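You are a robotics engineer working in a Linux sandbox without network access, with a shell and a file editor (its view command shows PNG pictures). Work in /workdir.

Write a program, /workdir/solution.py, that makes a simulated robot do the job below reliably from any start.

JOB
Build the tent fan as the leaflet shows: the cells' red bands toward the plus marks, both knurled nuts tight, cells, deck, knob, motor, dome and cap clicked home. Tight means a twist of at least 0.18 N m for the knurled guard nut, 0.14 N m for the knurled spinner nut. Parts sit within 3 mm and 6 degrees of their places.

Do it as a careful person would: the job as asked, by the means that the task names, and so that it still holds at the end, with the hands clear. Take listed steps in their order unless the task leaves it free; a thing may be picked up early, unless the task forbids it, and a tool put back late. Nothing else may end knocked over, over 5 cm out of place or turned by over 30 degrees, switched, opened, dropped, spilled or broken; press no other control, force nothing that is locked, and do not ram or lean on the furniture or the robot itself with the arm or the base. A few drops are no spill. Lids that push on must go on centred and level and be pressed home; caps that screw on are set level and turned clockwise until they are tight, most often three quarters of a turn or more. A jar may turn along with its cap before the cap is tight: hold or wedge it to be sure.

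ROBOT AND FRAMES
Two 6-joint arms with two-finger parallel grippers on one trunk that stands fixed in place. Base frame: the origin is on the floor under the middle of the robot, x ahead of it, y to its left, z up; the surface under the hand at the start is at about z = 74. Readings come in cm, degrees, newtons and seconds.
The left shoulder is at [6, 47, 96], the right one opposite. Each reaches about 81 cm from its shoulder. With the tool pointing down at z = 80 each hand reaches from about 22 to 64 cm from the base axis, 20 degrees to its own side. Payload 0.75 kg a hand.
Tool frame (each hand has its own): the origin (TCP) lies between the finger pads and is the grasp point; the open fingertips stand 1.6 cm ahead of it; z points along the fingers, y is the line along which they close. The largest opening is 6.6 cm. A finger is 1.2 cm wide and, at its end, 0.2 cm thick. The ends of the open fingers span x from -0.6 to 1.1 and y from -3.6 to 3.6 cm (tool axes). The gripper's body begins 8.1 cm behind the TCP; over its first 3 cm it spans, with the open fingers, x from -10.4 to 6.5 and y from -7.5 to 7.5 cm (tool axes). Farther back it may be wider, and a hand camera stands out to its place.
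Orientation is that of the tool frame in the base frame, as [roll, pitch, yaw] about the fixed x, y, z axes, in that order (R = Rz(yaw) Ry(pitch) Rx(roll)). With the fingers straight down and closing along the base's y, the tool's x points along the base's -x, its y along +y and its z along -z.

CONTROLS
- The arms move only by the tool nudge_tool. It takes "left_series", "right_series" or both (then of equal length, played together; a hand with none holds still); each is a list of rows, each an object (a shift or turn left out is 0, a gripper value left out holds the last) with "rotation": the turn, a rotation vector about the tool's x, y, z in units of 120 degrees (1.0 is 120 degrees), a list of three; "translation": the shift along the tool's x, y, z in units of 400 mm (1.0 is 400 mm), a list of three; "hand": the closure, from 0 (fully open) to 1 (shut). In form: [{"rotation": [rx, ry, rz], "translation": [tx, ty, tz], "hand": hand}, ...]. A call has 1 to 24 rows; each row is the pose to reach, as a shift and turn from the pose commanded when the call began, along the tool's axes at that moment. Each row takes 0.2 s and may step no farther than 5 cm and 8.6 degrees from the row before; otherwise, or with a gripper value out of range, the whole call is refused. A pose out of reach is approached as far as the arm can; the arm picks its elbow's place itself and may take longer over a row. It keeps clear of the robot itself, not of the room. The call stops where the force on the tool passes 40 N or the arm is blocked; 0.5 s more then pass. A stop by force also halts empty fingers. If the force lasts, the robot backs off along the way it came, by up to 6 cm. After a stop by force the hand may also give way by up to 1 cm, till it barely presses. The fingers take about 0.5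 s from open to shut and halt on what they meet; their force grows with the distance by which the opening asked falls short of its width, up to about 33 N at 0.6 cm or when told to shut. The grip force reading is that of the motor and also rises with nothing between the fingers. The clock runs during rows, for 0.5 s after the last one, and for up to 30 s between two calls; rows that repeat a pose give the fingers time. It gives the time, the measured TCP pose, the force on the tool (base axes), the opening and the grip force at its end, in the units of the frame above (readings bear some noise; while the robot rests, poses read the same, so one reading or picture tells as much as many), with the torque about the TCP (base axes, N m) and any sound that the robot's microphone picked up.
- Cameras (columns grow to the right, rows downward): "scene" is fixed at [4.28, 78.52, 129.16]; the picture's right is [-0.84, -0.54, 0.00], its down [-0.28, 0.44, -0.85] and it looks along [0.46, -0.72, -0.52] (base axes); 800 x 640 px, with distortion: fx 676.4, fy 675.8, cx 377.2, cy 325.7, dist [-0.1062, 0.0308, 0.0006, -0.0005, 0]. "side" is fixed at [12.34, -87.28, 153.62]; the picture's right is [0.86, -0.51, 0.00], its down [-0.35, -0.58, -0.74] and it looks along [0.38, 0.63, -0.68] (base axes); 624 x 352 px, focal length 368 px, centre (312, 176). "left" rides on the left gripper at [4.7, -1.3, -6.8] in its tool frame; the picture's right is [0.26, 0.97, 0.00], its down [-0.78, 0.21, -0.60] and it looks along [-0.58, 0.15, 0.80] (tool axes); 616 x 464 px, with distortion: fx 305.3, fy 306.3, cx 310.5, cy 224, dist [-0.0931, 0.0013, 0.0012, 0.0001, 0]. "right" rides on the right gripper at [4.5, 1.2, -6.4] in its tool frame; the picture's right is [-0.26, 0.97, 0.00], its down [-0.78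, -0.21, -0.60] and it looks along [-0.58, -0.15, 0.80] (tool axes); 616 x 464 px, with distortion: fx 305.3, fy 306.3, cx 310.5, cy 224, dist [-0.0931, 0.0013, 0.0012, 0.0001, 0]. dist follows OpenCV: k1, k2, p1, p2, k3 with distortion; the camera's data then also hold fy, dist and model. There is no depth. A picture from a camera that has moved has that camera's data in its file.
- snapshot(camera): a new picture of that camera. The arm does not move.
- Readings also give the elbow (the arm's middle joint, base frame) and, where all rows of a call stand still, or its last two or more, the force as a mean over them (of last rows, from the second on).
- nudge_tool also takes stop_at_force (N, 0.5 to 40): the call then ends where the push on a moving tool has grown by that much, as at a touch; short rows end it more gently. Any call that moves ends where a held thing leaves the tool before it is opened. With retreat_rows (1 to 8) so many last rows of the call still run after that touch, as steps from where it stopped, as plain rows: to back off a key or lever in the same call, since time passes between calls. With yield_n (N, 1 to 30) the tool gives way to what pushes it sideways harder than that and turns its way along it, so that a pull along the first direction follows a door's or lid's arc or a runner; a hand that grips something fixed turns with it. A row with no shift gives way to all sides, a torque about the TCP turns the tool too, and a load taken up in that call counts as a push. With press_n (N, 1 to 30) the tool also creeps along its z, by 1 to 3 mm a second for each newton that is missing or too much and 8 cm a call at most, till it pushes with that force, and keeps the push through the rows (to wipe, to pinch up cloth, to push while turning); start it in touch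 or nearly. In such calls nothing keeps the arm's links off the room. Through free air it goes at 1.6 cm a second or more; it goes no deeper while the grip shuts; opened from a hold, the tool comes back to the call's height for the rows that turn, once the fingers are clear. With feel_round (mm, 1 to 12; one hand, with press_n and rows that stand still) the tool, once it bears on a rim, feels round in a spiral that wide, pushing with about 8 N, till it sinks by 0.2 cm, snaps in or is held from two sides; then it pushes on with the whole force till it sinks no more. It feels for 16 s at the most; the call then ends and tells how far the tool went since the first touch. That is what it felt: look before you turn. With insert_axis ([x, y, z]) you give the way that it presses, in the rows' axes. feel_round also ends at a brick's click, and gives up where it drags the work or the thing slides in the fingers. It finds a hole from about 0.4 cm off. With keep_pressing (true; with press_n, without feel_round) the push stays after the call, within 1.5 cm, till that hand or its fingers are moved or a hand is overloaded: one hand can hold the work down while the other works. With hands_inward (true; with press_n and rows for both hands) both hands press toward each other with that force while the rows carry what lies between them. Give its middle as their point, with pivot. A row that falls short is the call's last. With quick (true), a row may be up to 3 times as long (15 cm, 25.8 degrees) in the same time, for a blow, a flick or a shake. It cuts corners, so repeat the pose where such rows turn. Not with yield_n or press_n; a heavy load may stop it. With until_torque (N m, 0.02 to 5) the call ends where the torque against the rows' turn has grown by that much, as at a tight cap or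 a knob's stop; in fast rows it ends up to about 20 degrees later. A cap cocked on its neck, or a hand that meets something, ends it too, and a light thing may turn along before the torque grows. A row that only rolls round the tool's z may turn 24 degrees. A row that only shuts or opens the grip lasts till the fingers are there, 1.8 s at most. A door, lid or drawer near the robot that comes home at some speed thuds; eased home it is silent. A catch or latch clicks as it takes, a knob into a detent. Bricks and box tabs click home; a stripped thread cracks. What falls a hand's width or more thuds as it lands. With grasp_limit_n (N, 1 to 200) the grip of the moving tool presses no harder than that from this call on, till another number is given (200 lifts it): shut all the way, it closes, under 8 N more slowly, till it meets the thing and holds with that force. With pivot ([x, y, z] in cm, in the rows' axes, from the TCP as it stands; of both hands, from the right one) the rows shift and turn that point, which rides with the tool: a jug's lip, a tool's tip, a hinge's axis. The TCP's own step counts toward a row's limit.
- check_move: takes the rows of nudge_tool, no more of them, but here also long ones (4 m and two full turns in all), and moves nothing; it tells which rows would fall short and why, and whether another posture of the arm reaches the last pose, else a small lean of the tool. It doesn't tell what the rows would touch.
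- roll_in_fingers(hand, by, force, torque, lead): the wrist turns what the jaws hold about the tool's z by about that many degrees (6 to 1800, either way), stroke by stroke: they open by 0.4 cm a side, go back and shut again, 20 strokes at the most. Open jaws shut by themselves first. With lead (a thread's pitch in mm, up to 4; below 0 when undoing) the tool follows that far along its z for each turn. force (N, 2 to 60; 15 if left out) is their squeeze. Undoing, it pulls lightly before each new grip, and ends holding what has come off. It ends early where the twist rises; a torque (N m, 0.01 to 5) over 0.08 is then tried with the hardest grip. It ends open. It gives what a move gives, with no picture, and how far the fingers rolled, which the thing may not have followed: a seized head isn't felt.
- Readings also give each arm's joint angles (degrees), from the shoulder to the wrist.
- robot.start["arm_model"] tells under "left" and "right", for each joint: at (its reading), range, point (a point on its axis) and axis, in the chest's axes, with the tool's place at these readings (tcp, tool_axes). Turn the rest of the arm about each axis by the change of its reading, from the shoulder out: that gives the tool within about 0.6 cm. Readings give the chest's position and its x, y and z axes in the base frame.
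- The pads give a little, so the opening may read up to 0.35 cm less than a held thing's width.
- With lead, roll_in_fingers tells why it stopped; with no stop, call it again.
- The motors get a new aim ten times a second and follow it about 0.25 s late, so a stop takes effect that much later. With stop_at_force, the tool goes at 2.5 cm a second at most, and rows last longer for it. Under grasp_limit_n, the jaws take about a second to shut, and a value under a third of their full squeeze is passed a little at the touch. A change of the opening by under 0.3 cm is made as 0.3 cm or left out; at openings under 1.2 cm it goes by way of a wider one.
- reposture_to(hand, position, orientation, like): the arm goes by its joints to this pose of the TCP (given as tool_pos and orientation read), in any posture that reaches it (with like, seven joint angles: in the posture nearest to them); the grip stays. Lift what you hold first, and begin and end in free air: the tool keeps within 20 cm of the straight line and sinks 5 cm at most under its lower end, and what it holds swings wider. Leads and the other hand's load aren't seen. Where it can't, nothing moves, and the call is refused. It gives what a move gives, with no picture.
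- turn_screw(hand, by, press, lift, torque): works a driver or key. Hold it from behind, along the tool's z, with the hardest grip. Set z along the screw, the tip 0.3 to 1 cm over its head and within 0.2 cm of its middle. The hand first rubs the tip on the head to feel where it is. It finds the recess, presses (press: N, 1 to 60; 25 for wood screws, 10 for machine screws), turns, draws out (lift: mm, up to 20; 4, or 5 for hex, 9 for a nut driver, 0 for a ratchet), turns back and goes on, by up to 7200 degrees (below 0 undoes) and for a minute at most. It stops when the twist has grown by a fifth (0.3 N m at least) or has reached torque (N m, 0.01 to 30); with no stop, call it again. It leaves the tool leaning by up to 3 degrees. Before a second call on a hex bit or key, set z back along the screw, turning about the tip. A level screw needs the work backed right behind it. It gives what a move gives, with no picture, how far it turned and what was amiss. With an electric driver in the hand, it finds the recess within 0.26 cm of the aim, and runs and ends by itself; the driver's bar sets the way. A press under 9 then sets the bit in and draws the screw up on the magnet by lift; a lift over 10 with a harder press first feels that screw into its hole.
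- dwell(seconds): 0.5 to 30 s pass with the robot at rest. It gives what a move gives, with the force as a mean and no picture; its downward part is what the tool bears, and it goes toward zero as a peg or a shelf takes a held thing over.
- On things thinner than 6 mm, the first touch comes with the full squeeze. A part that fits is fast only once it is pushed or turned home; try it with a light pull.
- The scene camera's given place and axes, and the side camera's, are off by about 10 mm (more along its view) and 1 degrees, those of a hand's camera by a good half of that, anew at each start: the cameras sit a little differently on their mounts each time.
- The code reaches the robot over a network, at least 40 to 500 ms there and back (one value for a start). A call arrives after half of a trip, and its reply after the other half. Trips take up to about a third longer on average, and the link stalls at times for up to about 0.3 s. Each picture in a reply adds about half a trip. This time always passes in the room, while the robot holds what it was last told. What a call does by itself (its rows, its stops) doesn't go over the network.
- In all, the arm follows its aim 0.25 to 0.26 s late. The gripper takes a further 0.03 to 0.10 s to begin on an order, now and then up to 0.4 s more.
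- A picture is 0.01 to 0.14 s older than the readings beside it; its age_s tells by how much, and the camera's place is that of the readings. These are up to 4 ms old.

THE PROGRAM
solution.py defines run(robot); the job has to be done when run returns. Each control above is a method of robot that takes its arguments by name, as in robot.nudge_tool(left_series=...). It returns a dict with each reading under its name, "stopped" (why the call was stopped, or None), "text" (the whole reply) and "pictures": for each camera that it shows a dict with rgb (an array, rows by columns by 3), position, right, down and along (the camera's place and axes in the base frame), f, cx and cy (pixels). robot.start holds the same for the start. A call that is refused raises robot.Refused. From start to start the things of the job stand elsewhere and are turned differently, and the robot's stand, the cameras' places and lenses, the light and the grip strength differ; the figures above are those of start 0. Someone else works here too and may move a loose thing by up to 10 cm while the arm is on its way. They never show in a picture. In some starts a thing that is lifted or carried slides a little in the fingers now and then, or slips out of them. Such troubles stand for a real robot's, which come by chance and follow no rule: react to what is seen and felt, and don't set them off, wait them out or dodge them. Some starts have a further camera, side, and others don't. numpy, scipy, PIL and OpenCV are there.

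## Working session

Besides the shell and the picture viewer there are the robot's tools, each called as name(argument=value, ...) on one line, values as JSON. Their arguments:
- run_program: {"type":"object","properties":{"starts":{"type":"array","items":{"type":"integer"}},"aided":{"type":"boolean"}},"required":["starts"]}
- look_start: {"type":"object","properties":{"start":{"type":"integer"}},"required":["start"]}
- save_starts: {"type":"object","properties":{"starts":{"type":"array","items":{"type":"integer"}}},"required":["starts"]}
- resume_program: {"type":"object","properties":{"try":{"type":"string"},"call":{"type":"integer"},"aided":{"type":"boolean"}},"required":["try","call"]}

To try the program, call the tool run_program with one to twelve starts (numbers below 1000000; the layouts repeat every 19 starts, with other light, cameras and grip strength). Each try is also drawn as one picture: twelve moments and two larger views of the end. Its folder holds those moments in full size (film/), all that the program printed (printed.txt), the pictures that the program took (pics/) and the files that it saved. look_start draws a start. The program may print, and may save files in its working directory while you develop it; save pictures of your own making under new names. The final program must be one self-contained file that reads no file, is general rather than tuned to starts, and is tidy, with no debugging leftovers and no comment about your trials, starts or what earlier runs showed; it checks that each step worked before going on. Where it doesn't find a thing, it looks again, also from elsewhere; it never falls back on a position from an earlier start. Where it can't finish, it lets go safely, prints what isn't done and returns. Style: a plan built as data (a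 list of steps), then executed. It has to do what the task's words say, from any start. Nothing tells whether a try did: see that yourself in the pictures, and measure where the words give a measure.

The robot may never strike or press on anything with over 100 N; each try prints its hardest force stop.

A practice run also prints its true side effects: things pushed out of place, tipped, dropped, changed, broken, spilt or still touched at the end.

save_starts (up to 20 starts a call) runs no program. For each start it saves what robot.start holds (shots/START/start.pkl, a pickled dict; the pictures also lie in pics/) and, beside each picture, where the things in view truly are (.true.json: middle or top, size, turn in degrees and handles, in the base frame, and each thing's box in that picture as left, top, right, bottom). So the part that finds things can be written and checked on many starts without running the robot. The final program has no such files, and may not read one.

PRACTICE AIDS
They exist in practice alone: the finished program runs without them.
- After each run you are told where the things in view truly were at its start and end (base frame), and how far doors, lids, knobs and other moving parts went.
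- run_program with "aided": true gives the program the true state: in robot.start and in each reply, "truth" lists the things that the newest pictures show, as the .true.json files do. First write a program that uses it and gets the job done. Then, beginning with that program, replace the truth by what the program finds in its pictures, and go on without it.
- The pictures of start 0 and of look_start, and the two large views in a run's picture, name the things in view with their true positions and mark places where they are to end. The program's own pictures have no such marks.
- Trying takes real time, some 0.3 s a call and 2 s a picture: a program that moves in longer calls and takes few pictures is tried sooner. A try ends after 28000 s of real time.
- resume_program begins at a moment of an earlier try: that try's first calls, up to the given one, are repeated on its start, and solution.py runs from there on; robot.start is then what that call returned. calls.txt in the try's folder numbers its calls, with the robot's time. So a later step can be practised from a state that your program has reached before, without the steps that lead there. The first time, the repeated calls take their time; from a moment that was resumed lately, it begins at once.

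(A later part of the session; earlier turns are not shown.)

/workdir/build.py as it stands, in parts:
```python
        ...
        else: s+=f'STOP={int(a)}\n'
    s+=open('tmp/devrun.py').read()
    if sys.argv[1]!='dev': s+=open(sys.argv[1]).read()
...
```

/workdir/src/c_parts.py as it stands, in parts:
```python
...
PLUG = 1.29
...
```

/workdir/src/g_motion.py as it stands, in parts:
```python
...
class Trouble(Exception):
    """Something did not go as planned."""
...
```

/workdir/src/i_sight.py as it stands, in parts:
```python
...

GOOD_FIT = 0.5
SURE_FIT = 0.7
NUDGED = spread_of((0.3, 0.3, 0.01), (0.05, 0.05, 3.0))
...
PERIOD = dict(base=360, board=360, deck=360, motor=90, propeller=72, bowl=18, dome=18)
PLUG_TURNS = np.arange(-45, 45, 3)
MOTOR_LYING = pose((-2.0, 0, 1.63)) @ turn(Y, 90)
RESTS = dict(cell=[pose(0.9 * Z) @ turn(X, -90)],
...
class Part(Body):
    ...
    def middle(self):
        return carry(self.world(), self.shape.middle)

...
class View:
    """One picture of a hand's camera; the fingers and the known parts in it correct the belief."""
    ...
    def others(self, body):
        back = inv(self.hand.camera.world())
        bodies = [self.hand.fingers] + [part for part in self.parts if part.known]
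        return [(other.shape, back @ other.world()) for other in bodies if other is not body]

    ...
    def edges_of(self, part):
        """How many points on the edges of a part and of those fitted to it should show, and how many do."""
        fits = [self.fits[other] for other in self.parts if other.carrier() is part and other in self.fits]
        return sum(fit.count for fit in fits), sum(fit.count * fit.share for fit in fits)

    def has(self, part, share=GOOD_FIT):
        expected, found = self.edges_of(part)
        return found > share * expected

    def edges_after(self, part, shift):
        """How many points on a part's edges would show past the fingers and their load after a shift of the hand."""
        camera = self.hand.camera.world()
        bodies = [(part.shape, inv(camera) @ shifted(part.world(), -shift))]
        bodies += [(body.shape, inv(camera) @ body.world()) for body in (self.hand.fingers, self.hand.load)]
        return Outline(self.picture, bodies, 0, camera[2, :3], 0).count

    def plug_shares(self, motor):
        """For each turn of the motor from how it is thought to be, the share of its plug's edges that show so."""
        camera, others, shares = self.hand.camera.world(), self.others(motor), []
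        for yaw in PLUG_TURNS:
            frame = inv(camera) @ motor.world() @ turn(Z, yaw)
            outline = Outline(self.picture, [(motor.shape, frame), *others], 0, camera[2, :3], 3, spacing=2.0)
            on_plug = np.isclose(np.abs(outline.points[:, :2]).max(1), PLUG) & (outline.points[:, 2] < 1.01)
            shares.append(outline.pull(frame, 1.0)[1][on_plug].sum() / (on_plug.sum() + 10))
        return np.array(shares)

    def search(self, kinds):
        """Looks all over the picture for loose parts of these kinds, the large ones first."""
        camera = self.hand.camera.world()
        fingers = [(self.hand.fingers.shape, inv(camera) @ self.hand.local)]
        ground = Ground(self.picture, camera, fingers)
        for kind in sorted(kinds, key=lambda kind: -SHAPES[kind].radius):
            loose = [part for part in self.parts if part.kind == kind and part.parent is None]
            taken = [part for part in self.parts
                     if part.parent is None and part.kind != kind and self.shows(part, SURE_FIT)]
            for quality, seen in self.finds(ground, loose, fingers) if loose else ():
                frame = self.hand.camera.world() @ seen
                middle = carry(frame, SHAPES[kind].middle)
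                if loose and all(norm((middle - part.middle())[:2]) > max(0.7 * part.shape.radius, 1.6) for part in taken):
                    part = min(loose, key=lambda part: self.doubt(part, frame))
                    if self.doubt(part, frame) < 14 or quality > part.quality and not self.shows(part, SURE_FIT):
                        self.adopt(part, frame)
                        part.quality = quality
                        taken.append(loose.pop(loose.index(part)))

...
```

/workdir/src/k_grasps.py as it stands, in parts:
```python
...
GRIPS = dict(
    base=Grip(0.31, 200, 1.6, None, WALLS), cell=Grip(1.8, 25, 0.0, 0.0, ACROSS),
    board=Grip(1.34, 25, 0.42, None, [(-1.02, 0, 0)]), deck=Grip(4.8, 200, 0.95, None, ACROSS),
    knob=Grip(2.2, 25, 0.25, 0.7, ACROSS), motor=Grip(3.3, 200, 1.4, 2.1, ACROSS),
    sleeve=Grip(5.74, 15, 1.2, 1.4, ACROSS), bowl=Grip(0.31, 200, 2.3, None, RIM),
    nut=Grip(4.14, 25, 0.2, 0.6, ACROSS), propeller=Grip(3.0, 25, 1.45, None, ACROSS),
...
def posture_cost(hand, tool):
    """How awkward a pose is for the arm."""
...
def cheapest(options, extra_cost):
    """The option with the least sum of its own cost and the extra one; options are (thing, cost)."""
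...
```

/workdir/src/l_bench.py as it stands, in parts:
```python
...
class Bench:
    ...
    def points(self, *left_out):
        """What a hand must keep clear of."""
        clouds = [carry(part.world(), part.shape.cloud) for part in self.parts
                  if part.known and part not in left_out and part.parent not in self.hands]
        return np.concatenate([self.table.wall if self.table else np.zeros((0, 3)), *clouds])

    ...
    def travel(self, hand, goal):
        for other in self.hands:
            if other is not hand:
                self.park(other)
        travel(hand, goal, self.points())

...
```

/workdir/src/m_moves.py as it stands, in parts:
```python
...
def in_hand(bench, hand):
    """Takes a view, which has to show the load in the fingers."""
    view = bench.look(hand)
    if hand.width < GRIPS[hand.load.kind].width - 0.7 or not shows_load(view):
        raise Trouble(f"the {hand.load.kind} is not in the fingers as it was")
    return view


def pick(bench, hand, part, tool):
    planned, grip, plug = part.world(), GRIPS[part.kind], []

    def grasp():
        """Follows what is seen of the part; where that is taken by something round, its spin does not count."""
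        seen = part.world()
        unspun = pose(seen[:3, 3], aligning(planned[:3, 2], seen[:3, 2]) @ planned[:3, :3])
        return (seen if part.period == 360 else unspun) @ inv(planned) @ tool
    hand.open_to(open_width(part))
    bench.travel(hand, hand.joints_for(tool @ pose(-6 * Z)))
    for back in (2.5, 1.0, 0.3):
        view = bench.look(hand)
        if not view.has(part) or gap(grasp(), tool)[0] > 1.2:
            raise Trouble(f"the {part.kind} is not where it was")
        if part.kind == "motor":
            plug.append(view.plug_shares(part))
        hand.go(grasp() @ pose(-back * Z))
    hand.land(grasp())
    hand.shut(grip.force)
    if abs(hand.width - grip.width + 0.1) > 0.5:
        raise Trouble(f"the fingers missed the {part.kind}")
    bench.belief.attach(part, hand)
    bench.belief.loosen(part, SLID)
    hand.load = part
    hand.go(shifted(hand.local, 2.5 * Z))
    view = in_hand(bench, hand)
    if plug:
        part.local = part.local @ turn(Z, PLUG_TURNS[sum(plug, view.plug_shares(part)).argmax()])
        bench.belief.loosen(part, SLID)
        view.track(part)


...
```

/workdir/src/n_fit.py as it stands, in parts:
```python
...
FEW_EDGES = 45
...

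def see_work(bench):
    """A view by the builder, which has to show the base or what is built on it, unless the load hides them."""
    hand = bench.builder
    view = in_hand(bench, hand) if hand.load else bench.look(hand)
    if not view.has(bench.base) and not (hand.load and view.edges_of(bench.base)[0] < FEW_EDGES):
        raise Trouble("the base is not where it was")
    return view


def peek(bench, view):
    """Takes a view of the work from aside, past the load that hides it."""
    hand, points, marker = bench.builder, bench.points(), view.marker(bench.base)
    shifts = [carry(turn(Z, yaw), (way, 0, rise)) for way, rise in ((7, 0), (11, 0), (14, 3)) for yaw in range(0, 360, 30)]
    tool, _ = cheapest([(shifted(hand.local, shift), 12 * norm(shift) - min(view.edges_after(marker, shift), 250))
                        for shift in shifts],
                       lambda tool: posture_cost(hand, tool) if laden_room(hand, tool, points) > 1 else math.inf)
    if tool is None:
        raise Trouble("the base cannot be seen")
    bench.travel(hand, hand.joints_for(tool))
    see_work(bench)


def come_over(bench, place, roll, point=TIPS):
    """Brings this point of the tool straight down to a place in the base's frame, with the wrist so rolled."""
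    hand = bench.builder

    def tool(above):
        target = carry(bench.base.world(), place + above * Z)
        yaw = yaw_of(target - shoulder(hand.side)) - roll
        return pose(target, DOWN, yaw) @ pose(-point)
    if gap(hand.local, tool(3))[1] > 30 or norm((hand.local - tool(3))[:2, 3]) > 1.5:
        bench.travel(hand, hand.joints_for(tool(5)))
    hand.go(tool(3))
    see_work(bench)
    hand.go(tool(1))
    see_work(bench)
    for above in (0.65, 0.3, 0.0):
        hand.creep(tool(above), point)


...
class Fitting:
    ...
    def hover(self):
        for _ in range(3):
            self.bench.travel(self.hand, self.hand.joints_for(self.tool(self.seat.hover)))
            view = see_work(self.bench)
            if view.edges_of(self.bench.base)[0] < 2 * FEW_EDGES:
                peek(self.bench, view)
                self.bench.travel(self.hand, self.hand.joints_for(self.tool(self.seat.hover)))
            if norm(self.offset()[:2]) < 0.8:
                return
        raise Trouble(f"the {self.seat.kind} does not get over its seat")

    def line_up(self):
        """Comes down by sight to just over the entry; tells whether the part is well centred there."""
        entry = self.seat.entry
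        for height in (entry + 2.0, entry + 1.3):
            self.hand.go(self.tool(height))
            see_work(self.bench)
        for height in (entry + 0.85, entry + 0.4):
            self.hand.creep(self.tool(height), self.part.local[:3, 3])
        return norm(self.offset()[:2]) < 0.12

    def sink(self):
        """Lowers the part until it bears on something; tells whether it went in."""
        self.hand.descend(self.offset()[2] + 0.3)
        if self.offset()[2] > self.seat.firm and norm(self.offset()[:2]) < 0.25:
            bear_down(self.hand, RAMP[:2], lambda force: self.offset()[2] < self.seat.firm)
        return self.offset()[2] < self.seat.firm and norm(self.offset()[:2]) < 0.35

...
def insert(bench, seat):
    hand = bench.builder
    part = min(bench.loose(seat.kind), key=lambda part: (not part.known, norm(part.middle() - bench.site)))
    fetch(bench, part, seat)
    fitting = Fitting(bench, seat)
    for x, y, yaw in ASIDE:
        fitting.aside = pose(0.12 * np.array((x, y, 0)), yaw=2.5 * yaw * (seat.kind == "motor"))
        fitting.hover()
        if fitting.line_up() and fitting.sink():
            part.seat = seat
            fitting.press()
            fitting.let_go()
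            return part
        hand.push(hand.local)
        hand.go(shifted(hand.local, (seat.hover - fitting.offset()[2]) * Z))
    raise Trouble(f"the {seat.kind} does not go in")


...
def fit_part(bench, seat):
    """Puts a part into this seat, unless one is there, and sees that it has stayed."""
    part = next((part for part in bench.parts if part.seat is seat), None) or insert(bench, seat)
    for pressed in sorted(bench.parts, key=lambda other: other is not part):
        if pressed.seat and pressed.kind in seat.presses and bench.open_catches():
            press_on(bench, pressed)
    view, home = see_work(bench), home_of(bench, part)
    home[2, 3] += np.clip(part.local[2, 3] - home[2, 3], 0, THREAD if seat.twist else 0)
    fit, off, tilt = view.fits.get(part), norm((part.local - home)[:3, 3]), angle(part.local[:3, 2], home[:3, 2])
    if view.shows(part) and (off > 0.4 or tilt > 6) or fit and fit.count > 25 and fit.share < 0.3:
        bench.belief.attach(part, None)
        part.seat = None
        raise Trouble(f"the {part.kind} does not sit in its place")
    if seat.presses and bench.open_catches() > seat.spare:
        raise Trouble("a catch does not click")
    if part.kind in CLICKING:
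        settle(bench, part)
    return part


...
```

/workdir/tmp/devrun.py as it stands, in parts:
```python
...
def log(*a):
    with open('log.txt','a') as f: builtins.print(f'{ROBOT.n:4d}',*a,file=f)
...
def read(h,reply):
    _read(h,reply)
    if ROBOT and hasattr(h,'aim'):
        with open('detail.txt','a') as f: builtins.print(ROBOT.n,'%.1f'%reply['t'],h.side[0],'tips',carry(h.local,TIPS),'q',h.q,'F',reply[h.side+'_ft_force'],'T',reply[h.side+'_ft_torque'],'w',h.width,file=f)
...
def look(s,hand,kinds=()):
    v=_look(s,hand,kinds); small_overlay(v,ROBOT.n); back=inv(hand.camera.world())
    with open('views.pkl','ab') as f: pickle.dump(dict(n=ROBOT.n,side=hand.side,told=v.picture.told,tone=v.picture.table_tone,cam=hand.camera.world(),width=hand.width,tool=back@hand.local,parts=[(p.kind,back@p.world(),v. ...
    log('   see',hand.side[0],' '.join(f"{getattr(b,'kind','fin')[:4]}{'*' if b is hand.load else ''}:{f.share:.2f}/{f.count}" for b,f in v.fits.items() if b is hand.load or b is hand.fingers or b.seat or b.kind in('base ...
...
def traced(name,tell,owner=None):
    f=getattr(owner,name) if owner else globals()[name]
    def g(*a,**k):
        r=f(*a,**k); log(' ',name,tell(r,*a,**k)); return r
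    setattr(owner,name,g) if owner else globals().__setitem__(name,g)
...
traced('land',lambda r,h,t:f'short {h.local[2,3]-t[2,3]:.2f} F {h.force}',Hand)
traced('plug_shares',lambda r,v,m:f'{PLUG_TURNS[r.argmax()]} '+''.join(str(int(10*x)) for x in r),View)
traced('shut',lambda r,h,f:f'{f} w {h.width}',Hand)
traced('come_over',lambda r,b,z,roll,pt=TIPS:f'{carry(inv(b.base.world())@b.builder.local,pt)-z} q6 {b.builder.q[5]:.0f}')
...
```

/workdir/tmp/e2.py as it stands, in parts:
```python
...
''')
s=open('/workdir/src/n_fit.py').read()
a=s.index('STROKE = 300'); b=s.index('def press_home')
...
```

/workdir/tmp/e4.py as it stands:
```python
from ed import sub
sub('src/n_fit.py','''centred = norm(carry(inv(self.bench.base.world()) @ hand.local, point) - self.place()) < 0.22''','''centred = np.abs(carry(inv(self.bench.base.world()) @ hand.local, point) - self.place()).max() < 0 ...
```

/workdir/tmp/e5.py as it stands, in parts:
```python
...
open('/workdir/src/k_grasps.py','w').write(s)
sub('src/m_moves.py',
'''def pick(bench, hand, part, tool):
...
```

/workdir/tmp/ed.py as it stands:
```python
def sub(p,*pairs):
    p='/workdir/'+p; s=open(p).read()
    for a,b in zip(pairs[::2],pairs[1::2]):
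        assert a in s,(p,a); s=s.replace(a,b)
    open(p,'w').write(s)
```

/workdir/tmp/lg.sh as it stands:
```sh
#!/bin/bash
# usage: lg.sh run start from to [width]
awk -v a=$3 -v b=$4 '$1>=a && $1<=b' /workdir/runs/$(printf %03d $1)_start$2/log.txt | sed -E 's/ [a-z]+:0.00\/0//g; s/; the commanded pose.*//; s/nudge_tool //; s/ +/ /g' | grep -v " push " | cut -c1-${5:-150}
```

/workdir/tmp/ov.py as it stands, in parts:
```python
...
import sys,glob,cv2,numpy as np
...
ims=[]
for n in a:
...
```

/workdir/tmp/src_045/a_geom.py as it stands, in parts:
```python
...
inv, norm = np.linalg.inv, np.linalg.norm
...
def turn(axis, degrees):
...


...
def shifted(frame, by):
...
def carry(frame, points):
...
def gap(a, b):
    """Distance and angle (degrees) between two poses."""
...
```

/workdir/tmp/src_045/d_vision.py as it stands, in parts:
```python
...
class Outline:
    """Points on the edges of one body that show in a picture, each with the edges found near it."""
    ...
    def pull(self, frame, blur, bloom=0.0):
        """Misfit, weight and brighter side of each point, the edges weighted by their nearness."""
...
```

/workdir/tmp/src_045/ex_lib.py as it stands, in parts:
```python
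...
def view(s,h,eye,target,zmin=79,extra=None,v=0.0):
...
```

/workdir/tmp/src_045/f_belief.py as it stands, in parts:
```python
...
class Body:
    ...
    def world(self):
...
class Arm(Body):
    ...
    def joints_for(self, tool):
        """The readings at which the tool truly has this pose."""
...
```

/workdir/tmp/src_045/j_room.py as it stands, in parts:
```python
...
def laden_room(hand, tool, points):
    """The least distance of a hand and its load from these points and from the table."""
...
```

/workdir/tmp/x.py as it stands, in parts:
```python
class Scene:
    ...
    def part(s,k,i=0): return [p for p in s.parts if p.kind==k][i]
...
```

View /workdir/tmp/m.png

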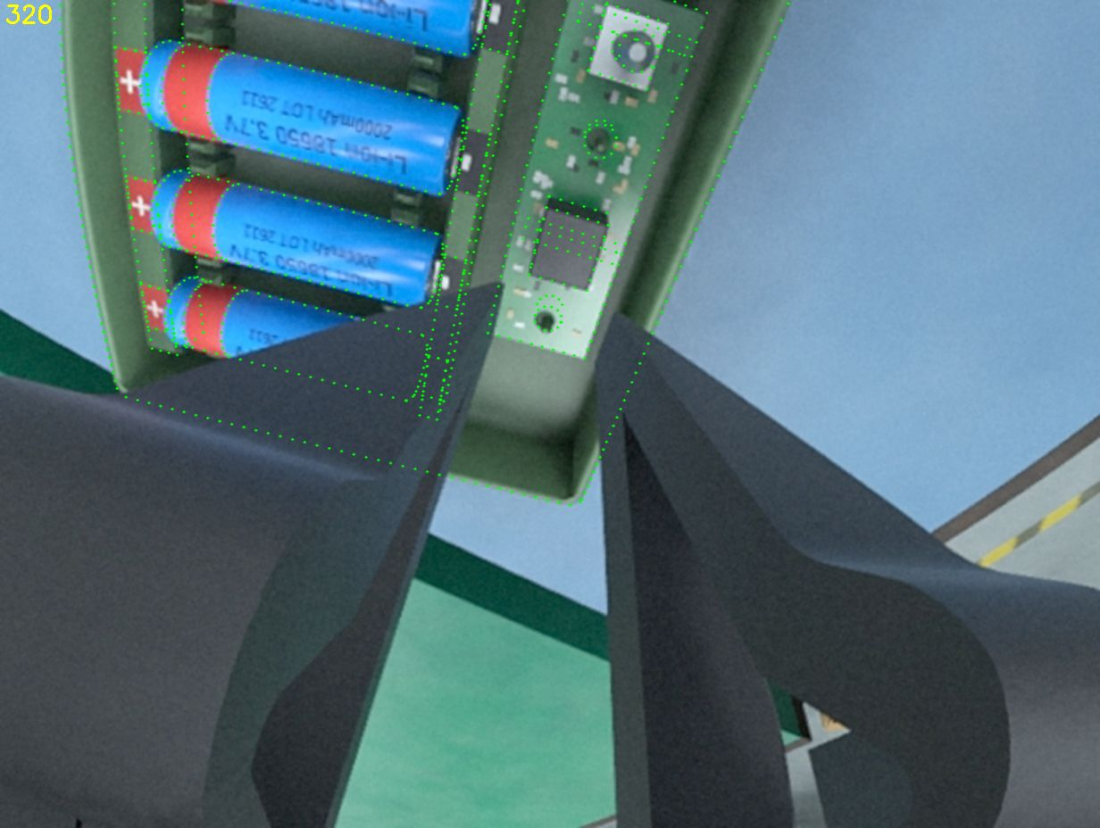

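```bash
cd /workdir && for d in runs/045_start*; do echo "$d "; awk '/===== 10/,/===== 11/' $d/log.txt | grep -E "plug_shares|pick motor|sink" | sed -E 's/ +/ /g; s/ off.*//; s/ at .* tilt/ tilt/; s/ q .*//; s/plug_shares//; s/^ [0-9]+ //' | tr '\n' ';' | sed 's/pick/\n  pick/g' | grep "sink"; done
```

```text
runs/045_start19 
  pick motor left tilt 0; -33 112344311112112111111111111111; -30 122255322211222211111111111111; -30 121255322222312222222211111111; -27 111234532111111111111111101001;sink True;
runs/045_start23 
  pick motor left tilt 0; -45 443211111100001101111100110013; -42 453222211111111111111111111223; -42 552232111111111111111111112112; -45 542111111111111111000000101113;sink True;
runs/045_start24 
  pick motor right tilt 0; -36 123433111111111111111111111111; -33 223553111111111111111111111012; -33 123453111111111111111111121122; -33 112453111110000000001000000001;sink False;sink True;
runs/045_start26 
  pick motor right tilt 0; -42 443222221111111111101111111123; -42 553211222212211110111211112213; -45 553221122221211111111111111123; -42 553111111110011010001000011112;sink True;
runs/045_start27 
  pick motor left tilt 0; -21 112222345332222222111111011111; -21 222222245432222122221111211112; -21 222222245433221112111211111222; -24 111122354321111211111011112211;sink False;sink False;sink True;
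runs/045_start29 
  pick motor left tilt 0; 0 000000000011234443222111000000; 0 111011110112224643122211011011; 0 011011111112224652222111111110; 0 000000000011124642111100000000;sink True;
runs/045_start30 
  pick motor left tilt 0; -21 001111123322112111111111110001; -21 111111245322111121122111111111; -24 111122253212111111111111100001; -24 001110353111110000001000000000;sink True;
runs/045_start32 
  pick motor left tilt 0; 30 111111111111111111122223343211; 30 221222222211111112122223454222; 30 222222212211122211111122355322; 27 111111111111100011111223443211;sink False;sink True;
runs/045_start34 
  pick motor left tilt 0; 15 001000011111111222244310011010; 12 111011111121122222355322111111; 15 111111111211122221244211121111; 0 001101111111223542111111100000;sink False;sink False;sink False;sink False;sink False;sink False;
  pick motor left tilt 0; 3 101111111211113454221111100111; 0 111111011112224552222211111111; 0 121111122222224642122222111111; 0 011011111111124642111101100000;sink True;
runs/045_start35 
  pick motor left tilt 0; 21 121121101111111111233554222322; 18 111111111121112223323553122321; 18 112211111211111223324553112221; 18 000011000111111211233443211111;sink True;
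runs/045_start39 
runs/045_start40 
  pick motor right tilt 0; 27 110000001100011111111124543311; 27 100111101111111121112225542111; 27 111101111111211111121235542111; 33 000000000000001101011222233111;sink True;
```

```bash
cd /workdir && cat > tmp/e6.py <<'E'
from ed import sub
sub('src/m_moves.py',
'''    planned, grip, plug = part.world(), GRIPS[part.kind], []
''','''    planned, grip = part.world(), GRIPS[part.kind]
''',
'''        view = bench.look(hand)
        if not view.has(part) or gap''','''        if not bench.look(hand).has(part) or gap''',
'''        if part.kind == "motor":
            plug.append(view.plug_shares(part))
''','',
'''    if plug:
        part.local = part.local @ turn(Z, PLUG_TURNS[sum(plug, view.plug_shares(part)).argmax()])
''','''    if part.kind == "motor":
        part.local = part.local @ turn(Z, max(range(-45, 45, 3), key=lambda yaw: view.plug_share(part, yaw)))
''')
s=open('/workdir/src/i_sight.py').read()
a=s.index('    def plug_shares'); b=s.index('    def search')
s=s[:a]+'''    def plug_share(self, motor, yaw):
        """The share of the edges of the motor's square plug that show if it is turned by so much more."""
        camera = self.hand.camera.world()
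        frame = inv(camera) @ motor.world() @ turn(Z, yaw)
        outline = Outline(self.picture, [(motor.shape, frame), *self.others(motor)], 0, camera[2, :3], 3, spacing=2.0)
        on_plug = np.isclose(np.abs(outline.points[:, :2]).max(1), PLUG) & (outline.points[:, 2] < 1.01)
        return outline.pull(frame, 1.0)[1][on_plug].sum() / (on_plug.sum() + 10)

'''+s[b:]
open('/workdir/src/i_sight.py','w').write(s.replace('PLUG_TURNS = np.arange(-45, 45, 3)\n',''))
sub('tmp/devrun.py',"""traced('plug_shares',lambda r,v,m:f'{PLUG_TURNS[r.argmax()]} '+''.join(str(int(10*x)) for x in r),View)
""","""_ps=View.plug_share; PS=[]
def plug_share(v,m,y):
    PS.append(_ps(v,m,y))
    if y==42: log('  plug',np.argmax(PS[-30:])*3-45,''.join(str(int(10*x)) for x in PS[-30:]))
    return PS[-1]
View.plug_share=plug_share
""")
sub('src/n_fit.py',
'''        entry = self.seat.entry
        for height''','''        entry = self.seat.entry
        self.hover()
        for height''',
'''        fitting.hover()
        if fitting.line_up() and fitting.sink():
''','''        if any(fitting.line_up() for _ in range(3)) and fitting.sink():
''')
E
(cd tmp && ../py e6.py); ./py build.py dev; grep -h TROUBLE runs/045_start*/log.txt | sed -E 's/^ *[0-9]+ //' | sort | uniq -c | sort -rn;  tmp/lg.sh 45 32 348 492 130 | grep -v -E "shut|land|descend" | sed -E 's/fin:[0-9.]+\/[0-9]+ //' | grep -v -E "see . *$"
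```

```text
     17 TROUBLE tighten the spinner nut the base is not where it was
      7 TROUBLE recover found no base
      6 TROUBLE tighten the guard nut the base is not where it was
      4 TROUBLE fit cell 4 neither hand can move the cell
      3 TROUBLE fit the deck the base is not where it was
      2 TROUBLE fit the speed board the board is not where it was
      1 TROUBLE fit the spinner nut the spinner is not in the fingers as it was
      1 TROUBLE fit the motor the motor is not in the fingers as it was
      1 TROUBLE fit the motor the motor does not go in
      1 TROUBLE fit the guard nut the nut is not where it was
      1 TROUBLE fit the dome the left arm was stopped: stopped in row 1 (left hand): the held thing left the tool; the commanded pose is now the measured one
      1 TROUBLE fit the deck the left arm was stopped: stopped in row 3 (left hand): the held thing left the tool; the commanded pose is now the measured one
      1 TROUBLE fit the deck the deck does not sit in its place
      1 TROUBLE fit cell 4 the fingers missed the cell
      1 TROUBLE bring the base there the base is not where it was
 348 see l base:0.77/315 boar:0.75/224 cell:0.72/74 cell:0.79/136 cell:0.74/96 cell:0.74/165 
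 348 ===== 8 fit the deck 564 s
 348 locate deck
 351 see l deck:0.93/255 base:0.63/131 boar:0.62/57 cell:0.64/22 
 351 pick deck left at [47.39 11.62 74.84] tilt 0 q [40. 53. 62. 2. 66. -1.]
 364 see l deck*:0.87/547 
 367 see l deck*:0.79/546 
 367 peek 
 369 see l deck*:0.76/528 base:0.54/129 boar:0.43/111 
 369 TROUBLE fit the deck the base is not where it was
 369 recover 
 371 put deck at [40. 18. 74.] w 4.49
 374 see l deck*:0.84/548 
 381 locate base
 384 see l base:0.79/353 boar:0.77/112 cell:0.76/57 cell:0.80/39 cell:0.74/63 cell:0.75/61 
 384 locate deck
 386 see l deck:0.92/261 base:0.52/147 boar:0.71/84 cell:0.79/27 cell:0.81/18 cell!2.8
 386 pick deck left at [39.97 18.01 74.9 ] tilt 0 q [40. 37. 95. 2. 49. 1.]
 398 see l deck*:0.86/545 
 400 see l deck*:0.79/539 
 400 peek 
 402 see l deck*:0.77/514 base:0.58/111 boar:0.38/88 
 402 TROUBLE fit the deck the base is not where it was
 402 recover 
 404 put deck at [40. 18. 74.] w 4.49
 407 see l deck*:0.86/545 
 414 locate base
 417 see l base:0.81/344 boar:0.77/110 cell:0.75/59 cell:0.79/41 cell:0.77/61 cell:0.73/59 
 417 locate deck
 419 see l deck:0.92/264 base:0.55/137 boar:0.70/83 cell:0.76/27 cell:0.82/14 cell!2.8
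 419 pick deck left at [39.93 17.86 74.9 ] tilt 0 q [40. 37. 95. 2. 49. 2.]
 431 see l deck*:0.85/547 
 433 see l deck*:0.80/545 
 433 peek 
 435 see l deck*:0.77/531 base:0.54/130 boar:0.41/111 
 435 TROUBLE fit the deck the base is not where it was
 435 recover 
 437 put deck at [40. 18. 74.] w 4.49
 440 see l deck*:0.84/550 
 447 locate base
 450 see l base:0.78/359 boar:0.77/114 cell:0.77/58 cell:0.79/40 cell:0.74/61 cell:0.74/56 
 450 locate deck
 452 see l deck:0.93/271 base:0.55/127 boar:0.69/72 cell:0.75/23 cell:0.85/12 cell!2.8
 452 pick deck left at [39.95 17.99 74.9 ] tilt 0 q [40. 37. 95. 2. 49. 2.]
 464 see l deck*:0.85/546 
 466 see l deck*:0.80/541 
 466 peek 
 468 see l deck*:0.77/519 base:0.55/118 boar:0.40/98 cell:0.73/41 cell:0.74/12 cell:0.85/6 cell:0.67/11 
 469 hover None off [ 0.04 -0.01 4.84] tilt 0.2 F -5.0 w 4.49 open 0
 471 see l deck*:0.80/541 
 473 see l deck*:0.78/544 
 475 line_up True off [-0.02 0.02 1.89] tilt 0.1 F 2.1 w 4.49 open 0
 484 sink True off [0.04 0.25 0.08] tilt 0.1 F 12.3 w 4.49 open 0
 488 ## heard: snap
 488 press None off [-0. 0.21 -0.04] tilt 0.0 F 22.6 w 4.49 open 0
 492 see l deck:0.80/403 boar:0.70/18 
 492 settle deck [ 0.18 0.07 -0.04] tilt 0.4
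 492 ===== 9 fit the knob 759 s
 492 locate knob
```

```bash
cd /workdir && ./py tmp/ov.py 45:32 369 386 -w 900 -n 2
```

```text
(no output)
```

View /workdir/tmp/m.png

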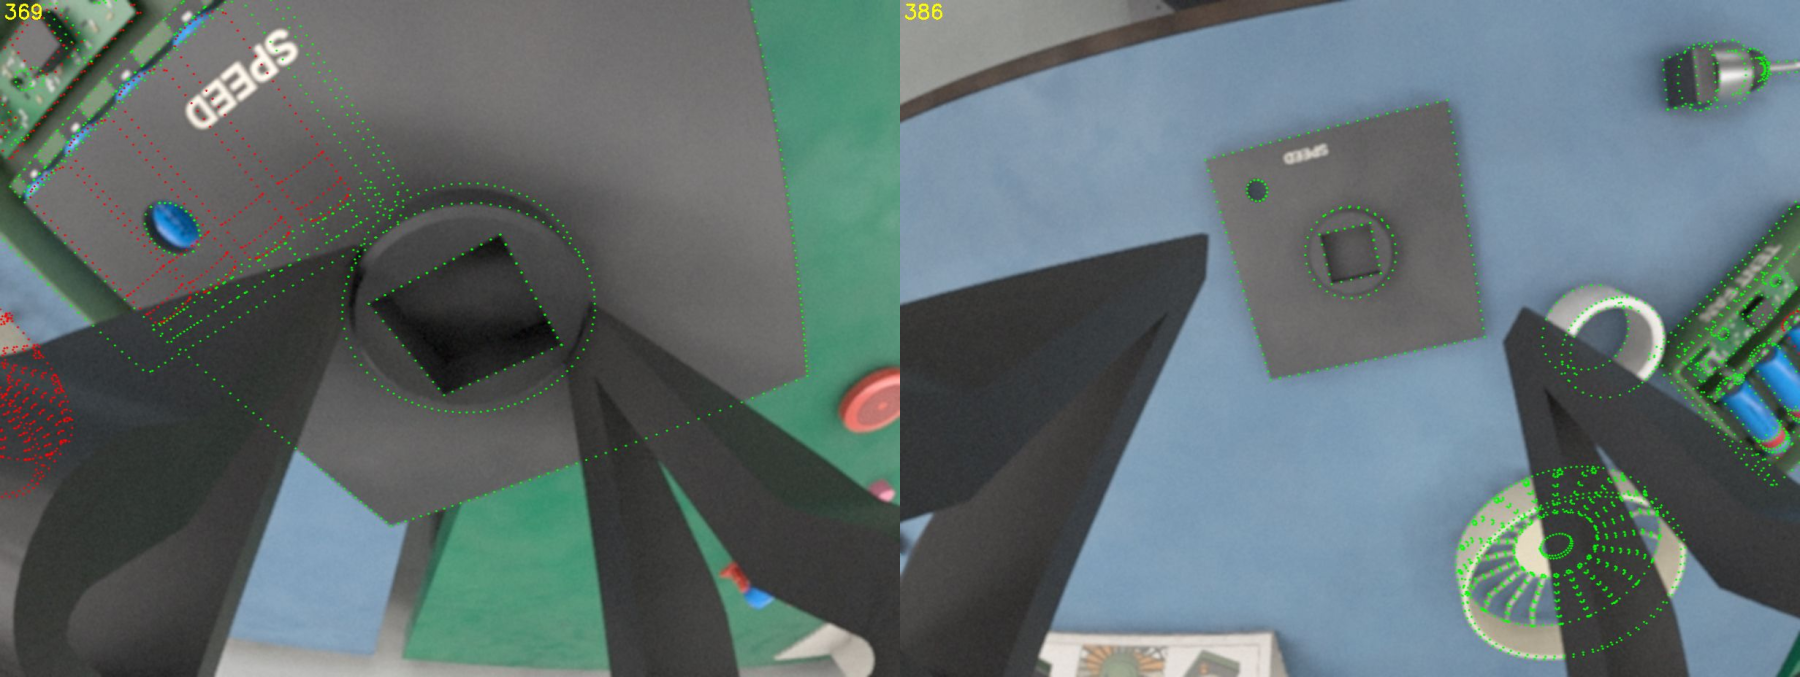

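```bash
cd /workdir && cat > tmp/e7.py <<'E'
from ed import sub
s=open('/workdir/src/n_fit.py').read()
a=s.index('def see_work'); b=s.index('def come_over')
s=s[:a]+'''def see_work(bench):
    """A view by the builder, which has to show the base or what is built on it, as far as the load lets it."""
    hand, base, place = bench.builder, bench.base, bench.base.middle()
    view = in_hand(bench, hand) if hand.load else bench.look(hand)
    shown = view.has(base, POOR_FIT) or view.edges_of(base)[0] < FEW_EDGES if hand.load else view.has(base)
    if not shown or norm(base.middle() - place) > 2:
        raise Trouble("the base is not where it was")
    return view


def peek(bench, view):
    """Looks at the work from aside, past the load that hides it, until a view shows it."""
    hand, points, marker = bench.builder, bench.points(), view.marker(bench.base)
    shifts = [carry(turn(Z, yaw), (way, 0, rise)) for way, rise in ((7, 0), (11, 0), (14, 3)) for yaw in range(0, 360, 30)]
    options = [(shifted(hand.local, shift), 12 * norm(shift) - min(view.edges_after(marker, shift), 250))
               for shift in shifts if laden_room(hand, shifted(hand.local, shift), points) > 1]
    for _ in range(3):
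        tool, _ = cheapest(options, lambda tool: posture_cost(hand, tool))
        if tool is None:
            break
        bench.travel(hand, hand.joints_for(tool))
        if in_hand(bench, hand).has(bench.base):
            return
        options = [(other, cost) for other, cost in options if gap(other, tool)[0] > 8]
    raise Trouble("the base does not show")


'''+s[b:]
open('/workdir/src/n_fit.py','w').write(s)
sub('src/n_fit.py','''            view = see_work(self.bench)
            if view.edges_of(self.bench.base)[0] < 2 * FEW_EDGES:
''','''            view = in_hand(self.bench, self.hand)
            if view.edges_of(self.bench.base)[0] < 2 * FEW_EDGES or not view.has(self.bench.base):
''','fit.share < 0.3:','fit.share < POOR_FIT:')
sub('src/i_sight.py','GOOD_FIT = 0.5\n','POOR_FIT = 0.3\nGOOD_FIT = 0.5\n')
E
(cd tmp && ../py e7.py); ./py build.py dev; grep -n "=====" runs/045_start40/log.txt | sed -n 9,10p;  tmp/lg.sh 45 40 338 440 130 | grep -v -E "shut|land|descend" | sed -E 's/fin:[0-9.]+\/[0-9]+ //' | grep -v -E "see . *$"; grep -B6 -A3 "stopped.*force" runs/045_start23/log.txt | sed -E 's/ +/ /g' | cut -c1-170
```

```text
186: 324 ===== 8 fit the deck 512 s
295: 505 ===== 9 fit the knob 729 s
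 340 see l deck*:0.91/433 
 340 put deck at [46. 6. 74.] w 4.44
 343 see l deck*:0.89/447 
 349 locate deck
 352 see l deck:0.94/274 
 352 pick deck right at [46.02 6.02 74.91] tilt 35 q [ 47. 62. 52. 30. 41. 119.]
 365 see r deck*:0.92/382 
 365 put deck at [ 40. -38. 74.] w 4.43
 369 see r deck*:0.92/399 
 375 locate deck
 378 see r deck:0.93/265 base:0.87/42 cell:0.83/16 
 378 pick deck right at [ 40. -37.98 74.9 ] tilt 0 q [ 15. 25. 119. -1. 37. 71.]
 381 see r base:0.78/181 boar:0.77/56 cell:0.86/25 cell:0.75/28 cell:0.85/23 cell:0.78/23 
 383 see r base:0.71/140 boar:0.77/45 cell:0.85/12 cell:0.79/21 cell:0.86/22 cell:0.77/22 
 385 see r base:0.67/99 cell:0.86/11 
 390 see r deck*:0.89/370 base:0.72/148 boar:0.73/48 cell:0.84/11 cell:0.79/23 cell:0.81/24 cell:0.81/20 
 393 see r deck*:0.80/383 
 393 peek 
 395 see r deck*:0.82/383 base:0.88/108 cell:0.87/27 cell:0.86/30 cell:0.78/24 
 396 hover None off [-0.24 -0.15 4.94] tilt 0.5 F -4.7 w 4.46 open 0
 398 see r deck*:0.81/384 
 400 see r deck*:0.80/386 
 402 line_up True off [-0.05 -0.08 1.87] tilt 0.1 F 0.8 w 4.46 open 0
 410 sink True off [ 0.01 -0.32 0.27] tilt 0.5 F 8.8 w 4.47 open 0
 418 press None off [-0. -0.37 0.05] tilt 0.8 F 32.6 w 4.48 open 1
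 421 press_on deck
 424 see r deck:0.88/267 base:0.93/36 
 426 see r deck:0.87/298 base:0.93/32 
 429 come_over [ 0.05 0.01 -0.04] q6 -85
 135 ## nudge_tool heard: snap
 136 descend 1.81 z 76.25 F 9.1
 136 sink True off [-0.02 0.03 0.13] tilt 0.5 F 9.1 w 1.74 open 0
 137 push 4 z 76.24 lag 0.09 F 9.5 
 137 press None off [-0.03 0.03 0.12] tilt 0.5 F 9.5 w 1.74 open 0
 138 push 0 z 76.25 lag 0.01 F 3.7 
 139 ## nudge_tool stopped in row 1 (left hand): the force on the tool passed its limit at 40 N (the readings are from after the stop); the commanded
 141 see l fin:0.81/313 base:0.89/318 cell:0.84/139 
 141 settle cell [-0.02 -0.02 0.03] tilt 1.1
 141 ===== 4 fit cell 4 291 s
--
 506 come_over [ 0.07 -0.09 -0.03] q6 -15
 511 descend 2.00 z 80.64 F 11.5
 512 push 4 z 80.64 lag 0.10 F 11.8 
 513 push 8 z 80.62 lag 0.08 F 15.5 
 514 push 12 z 80.58 lag 0.06 F 18.2 
 515 ## nudge_tool heard: snap
 515 ## nudge_tool stopped in row 3 (left hand): the force on the tool passed its limit at 40 N (the readings are from after the stop); the commanded
 515 push 16 z 80.52 lag 0.04 F 5.8 stopped in row 3 (left hand): the force on the tool passed its limit at 40 N (the readings are from after the stop); the commanded pos
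 516 push 0 z 80.53 lag 0.01 F 3.0 
 518 see l fin:0.64/192 deck:0.78/281 base:0.00/0 boar:0.00/0 cell:0.00/0 cell:0.00/0 cell:0.00/0 cell:0.00/0 knob:0.90/32 
 518 settle knob [-0.13 -0.23 -0.23] tilt 1.7
```

```bash
cd /workdir && tmp/lg.sh 45 40 429 505 130 | grep -v -E "shut|land|descend" | sed -E 's/fin:[0-9.]+\/[0-9]+ //' | grep -v -E "see . *$"; awk '$1>=130 && $1<=141' runs/045_start23/detail.txt | sed -E 's/ +/ /g' | cut -c1-190; awk '$1>=402 && $1<=412' runs/045_start40/detail.txt | sed -E 's/ +/ /g' | cut -c1-190; cat runs/045_start23/printed.txt | tail -3
```

```text
 429 come_over [ 0.05 0.01 -0.04] q6 -85
 443 see r deck:0.89/290 base:0.93/35 
 443 TROUBLE fit the deck the deck does not sit in its place
 443 recover 
 446 locate base
 449 see r base:0.91/48 
 449 locate deck
 451 see r deck:0.89/232 base:0.90/46 
 451 pick deck right at [ 48.39 -64.34 77.7 ] tilt 2 q [-21. 34. 94. -2. 51. -5.]
 454 see r boar:0.34/12 
 456 see r boar:0.75/15 
 458 see r boar:0.38/18 
 463 see r deck*:0.77/371 
 465 see r deck*:0.78/386 
 465 peek 
 467 see r deck*:0.83/376 base:0.73/126 boar:0.90/35 cell:0.59/86 cell:0.82/64 
 468 hover None off [ 0.1 -0.11 4.84] tilt 0.3 F -4.7 w 4.43 open 0
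 470 see r deck*:0.77/384 
 472 see r deck*:0.77/386 
 474 line_up False off [ 0.14 -0.08 1.97] tilt 0.2 F 1.8 w 4.43 open 0
 478 see r deck*:0.78/390 
 478 peek 
 480 see r deck*:0.82/376 base:0.73/129 boar:0.89/24 cell:0.57/87 cell:0.82/61 
 481 hover None off [-0.08 0.07 4.82] tilt 0.4 F -3.6 w 4.43 open 0
 483 see r deck*:0.77/385 
 485 see r deck*:0.77/389 
 487 line_up True off [ 0.02 -0.06 1.93] tilt 0.3 F 1.2 w 4.43 open 0
 496 sink True off [-0.02 -0.26 0.04] tilt 0.4 F 6.8 w 4.43 open 0
 501 ## heard: snap
 501 press None off [-0.03 -0.26 -0.1 ] tilt 0.4 F 24.7 w 4.43 open 0
 505 see r deck:0.90/307 boar:0.68/18 
 505 settle deck [ 0.15 -0.22 -0.04] tilt 0.0
 505 ===== 9 fit the knob 729 s
 505 locate knob
130 219.8 l tips [48.39 49.56 75.89] q [ -6.07 28.74 108.71 5.7 35.85 43.37] F [0.3, -0.1, 2.3] T [-0.03, 0.17, -0.04] w 1.74
131 220.9 l tips [48.39 49.55 75.64] q [ -6.06 29.09 108.73 5.77 35.5 43.2 ] F [-0.9, -0.4, 1.9] T [0.02, 0.23, -0.03] w 1.74
132 222.0 l tips [48.43 49.59 75.43] q [ -6.06 29.41 108.69 5.69 35.14 43.24] F [-0.7, -0.1, 3.2] T [-0.01, 0.21, -0.03] w 1.74
133 223.1 l tips [48.45 49.57 75.34] q [ -6.06 29.53 108.72 5.82 34.91 43.23] F [-0.6, -0.7, 4.9] T [-0.02, 0.2, 0.0] w 1.74
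134 224.2 l tips [48.45 49.56 75.09] q [ -6.05 29.89 108.73 5.89 34.56 43.06] F [-3.0, 0.2, 6.4] T [0.01, 0.22, -0.02] w 1.74
135 225.2 l tips [48.43 49.58 74.79] q [ -6.07 30.28 108.78 5.96 34.12 42.95] F [-2.2, 0.1, 7.5] T [-0.01, 0.2, 0.0] w 1.74
136 226.3 l tips [48.44 49.6 74.71] q [ -6.09 30.41 108.76 5.98 34.02 42.9 ] F [-3.6, -1.0, 9.1] T [-0.01, 0.24, -0.03] w 1.74
137 227.4 l tips [48.44 49.6 74.7 ] q [ -6.13 30.39 108.82 6.13 33.9 42.75] F [-2.9, -0.4, 9.5] T [0.03, -0.13, -0.05] w 1.74
138 228.7 l tips [48.44 49.59 74.72] q [ -6.24 30.4 108.79 6.54 34.03 42.22] F [-1.6, -0.6, 3.7] T [0.15, -0.03, 0.04] w 1.74
139 229.6 l tips [48.45 49.66 74.76] q [ -6.45 30.39 108.7 6.89 34.21 41.95] F [-0.4, 0.3, 1.1] T [0.07, 0.04, -0.03] w 2.35
140 230.9 l tips [48.01 49.78 78.66] q [ -6.63 24.58 109.16 5.6 39.61 42.93] F [5.6, 1.0, -4.7] T [-0.01, -0.2, 0.03] w 2.32
402 590.1 r tips [ 48.23 -64.05 79.53] q [-20.96 32.13 92.7 -0.18 55.5 -81.05] F [2.1, -1.0, 0.8] T [0.07, 0.13, -0.04] w 4.46
403 591.2 r tips [ 48.11 -64.01 79.18] q [-21. 32.55 92.74 -0.11 55.43 -81.13] F [-2.7, 0.4, 1.0] T [0.07, 0.1, -0.05] w 4.46
404 592.2 r tips [ 48.21 -64.05 79. ] q [-20.97 32.8 92.7 -0.15 55.03 -81.09] F [0.2, -0.1, 0.7] T [0.11, 0.14, -0.05] w 4.47
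405 593.2 r tips [ 48.26 -64.06 78.85] q [-20.96 32.99 92.69 -0.17 54.75 -81.06] F [1.2, -0.8, 1.4] T [0.06, 0.15, -0.02] w 4.47
406 594.3 r tips [ 48.27 -64.06 78.58] q [-20.95 33.25 92.84 -0.19 54.24 -81.04] F [0.1, -0.6, 1.4] T [0.07, 0.14, 0.0] w 4.47
407 595.3 r tips [ 48.27 -64.08 78.35] q [-20.97 33.52 92.88 -0.19 53.94 -81.06] F [0.6, -1.4, 2.0] T [0.07, 0.11, 0.0] w 4.47
408 596.3 r tips [ 48.28 -64.07 78.07] q [-20.94 33.84 92.94 -0.19 53.56 -81.03] F [1.6, -1.1, 2.2] T [0.09, 0.14, -0.04] w 4.47
409 597.4 r tips [ 48.39 -64.13 77.99] q [-21. 33.99 92.84 -0.1 53.29 -81.03] F [0.1, -0.5, 5.6] T [-0.03, -0.02, -0.04] w 4.47
410 598.4 r tips [ 48.45 -64.14 77.93] q [-20.97 34.04 92.88 -0.14 53. -80.98] F [0.2, 0.2, 8.8] T [-0.19, -0.15, -0.04] w 4.47
411 599.4 r tips [ 48.46 -64.14 77.87] q [-20.95 34.01 93.09 -0.18 52.63 -80.94] F [-0.7, 0.4, 8.9] T [-0.29, -0.38, 0.02] w 4.47
412 600.6 r tips [ 48.44 -64.13 77.77] q [-20.95 34.15 93.05 -0.16 52.62 -80.95] F [0.0, 1.0, 12.1] T [-0.19, -0.17, 0.0] w 4.48
tighten the guard nut: the base is not where it was
fit the dome: the left arm was stopped: stopped in row 1 (left hand): the held thing left the tool; the commanded pose is now the measured one
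The fan is built.
```

```bash
cd /workdir && for k in 8 12 18; do for d in runs/045_start*; do awk "/===== $k /,/===== $((k+1)) /" $d/log.txt | grep -E "press None|peek|sink False" | sed -E 's/ +/ /g; s/ open [0-9]//; s/ w [0-9.]+//; s/^ ?[0-9]+ //; s/press None off//; s/tilt.*//' | tr -d '\n' ; echo -n ' |'; done; echo; echo; done
```

```text
peek peek peek  [-0.13 0.02 -0.07]  |peek  [-0.11 -0.2 -0.02]  |peek  [ 0. 0.06 -0.14]  |peek peek peek  [-0.14 -0.12 -0.08]  |peek  [-0.08 -0.06 -0.03]  |peek  [ 0.01 0.08 -0.13]  |peek  [ 0.03 -0.03 -0.08]  |peek peek peek peek  [-0. 0.21 -0.04]  |peek  [-0.07 -0.01 0. ]  |peek  [ 0.01 -0.06 -0.03]  | |peek  [-0. -0.37 0.05] peek peek  [-0.03 -0.26 -0.1 ]  |

 [-0.13 -0.28 -0.33]  | [-0.17 -0.14 -0.18]  | [-0.18 0.23 -0.31]  | [-0.11 -0.07 -0.28]  | [ 0.06 0.15 -0.26]  | [ 0. 0.14 -0.33]  | [-0.07 -0.15 -0.28]  | [ 0.22 0.01 -0.28]  | [-0.12 0.11 -0.44]  | [-0.07 -0.15 -0.23]  | | [ 0.1 -0.12 -0.31]  |

 [-0.01 -0.09 0.02]  | [ 0.07 -0.09 0.02]  | [-0.09 -0. -0.01]  | [ 0.08 -0.04 0.01]  | | [-0.05 0.11 -0.01]  | [-0.03 -0.07 0.1 ]  | [-0.05 -0.04 0.08]  | | [-0.04 -0.13 -0.03]  | | [-0.14 0.03 0.04]  |
```

```bash
cd /workdir && cat > tmp/e8.py <<'E'
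from ed import sub
sub('src/n_fit.py','''past the load that hides it, until a view shows it."""
    hand, points, marker = bench.builder, bench.points(), view.marker(bench.base)
''','''past the load that hides it, until two views show it or one at least."""
    hand, points, marker, shown = bench.builder, bench.points(), view.marker(bench.base), 0
''','''        if tool is None:
            break
        bench.travel(hand, hand.joints_for(tool))
        if in_hand(bench, hand).has(bench.base):
            return
        options = [(other, cost) for other, cost in options if gap(other, tool)[0] > 8]
    raise Trouble("the base does not show")
''','''        if tool is None or shown == 2:
            break
        bench.travel(hand, hand.joints_for(tool))
        shown += in_hand(bench, hand).has(bench.base)
        options = [(other, cost) for other, cost in options if gap(other, tool)[0] > 10]
    if not shown:
        raise Trouble("the base does not show")
''')
E
(cd tmp && ../py e8.py); ./py build.py dev; grep -h "heard" runs/04[5-8]*/log.txt | sed -E 's/.*heard/heard/' | sort | uniq -c
```

```text
     54 heard: pop
    139 heard: snap
      2 heard: snap, pop
      6 heard: snap, snap
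```

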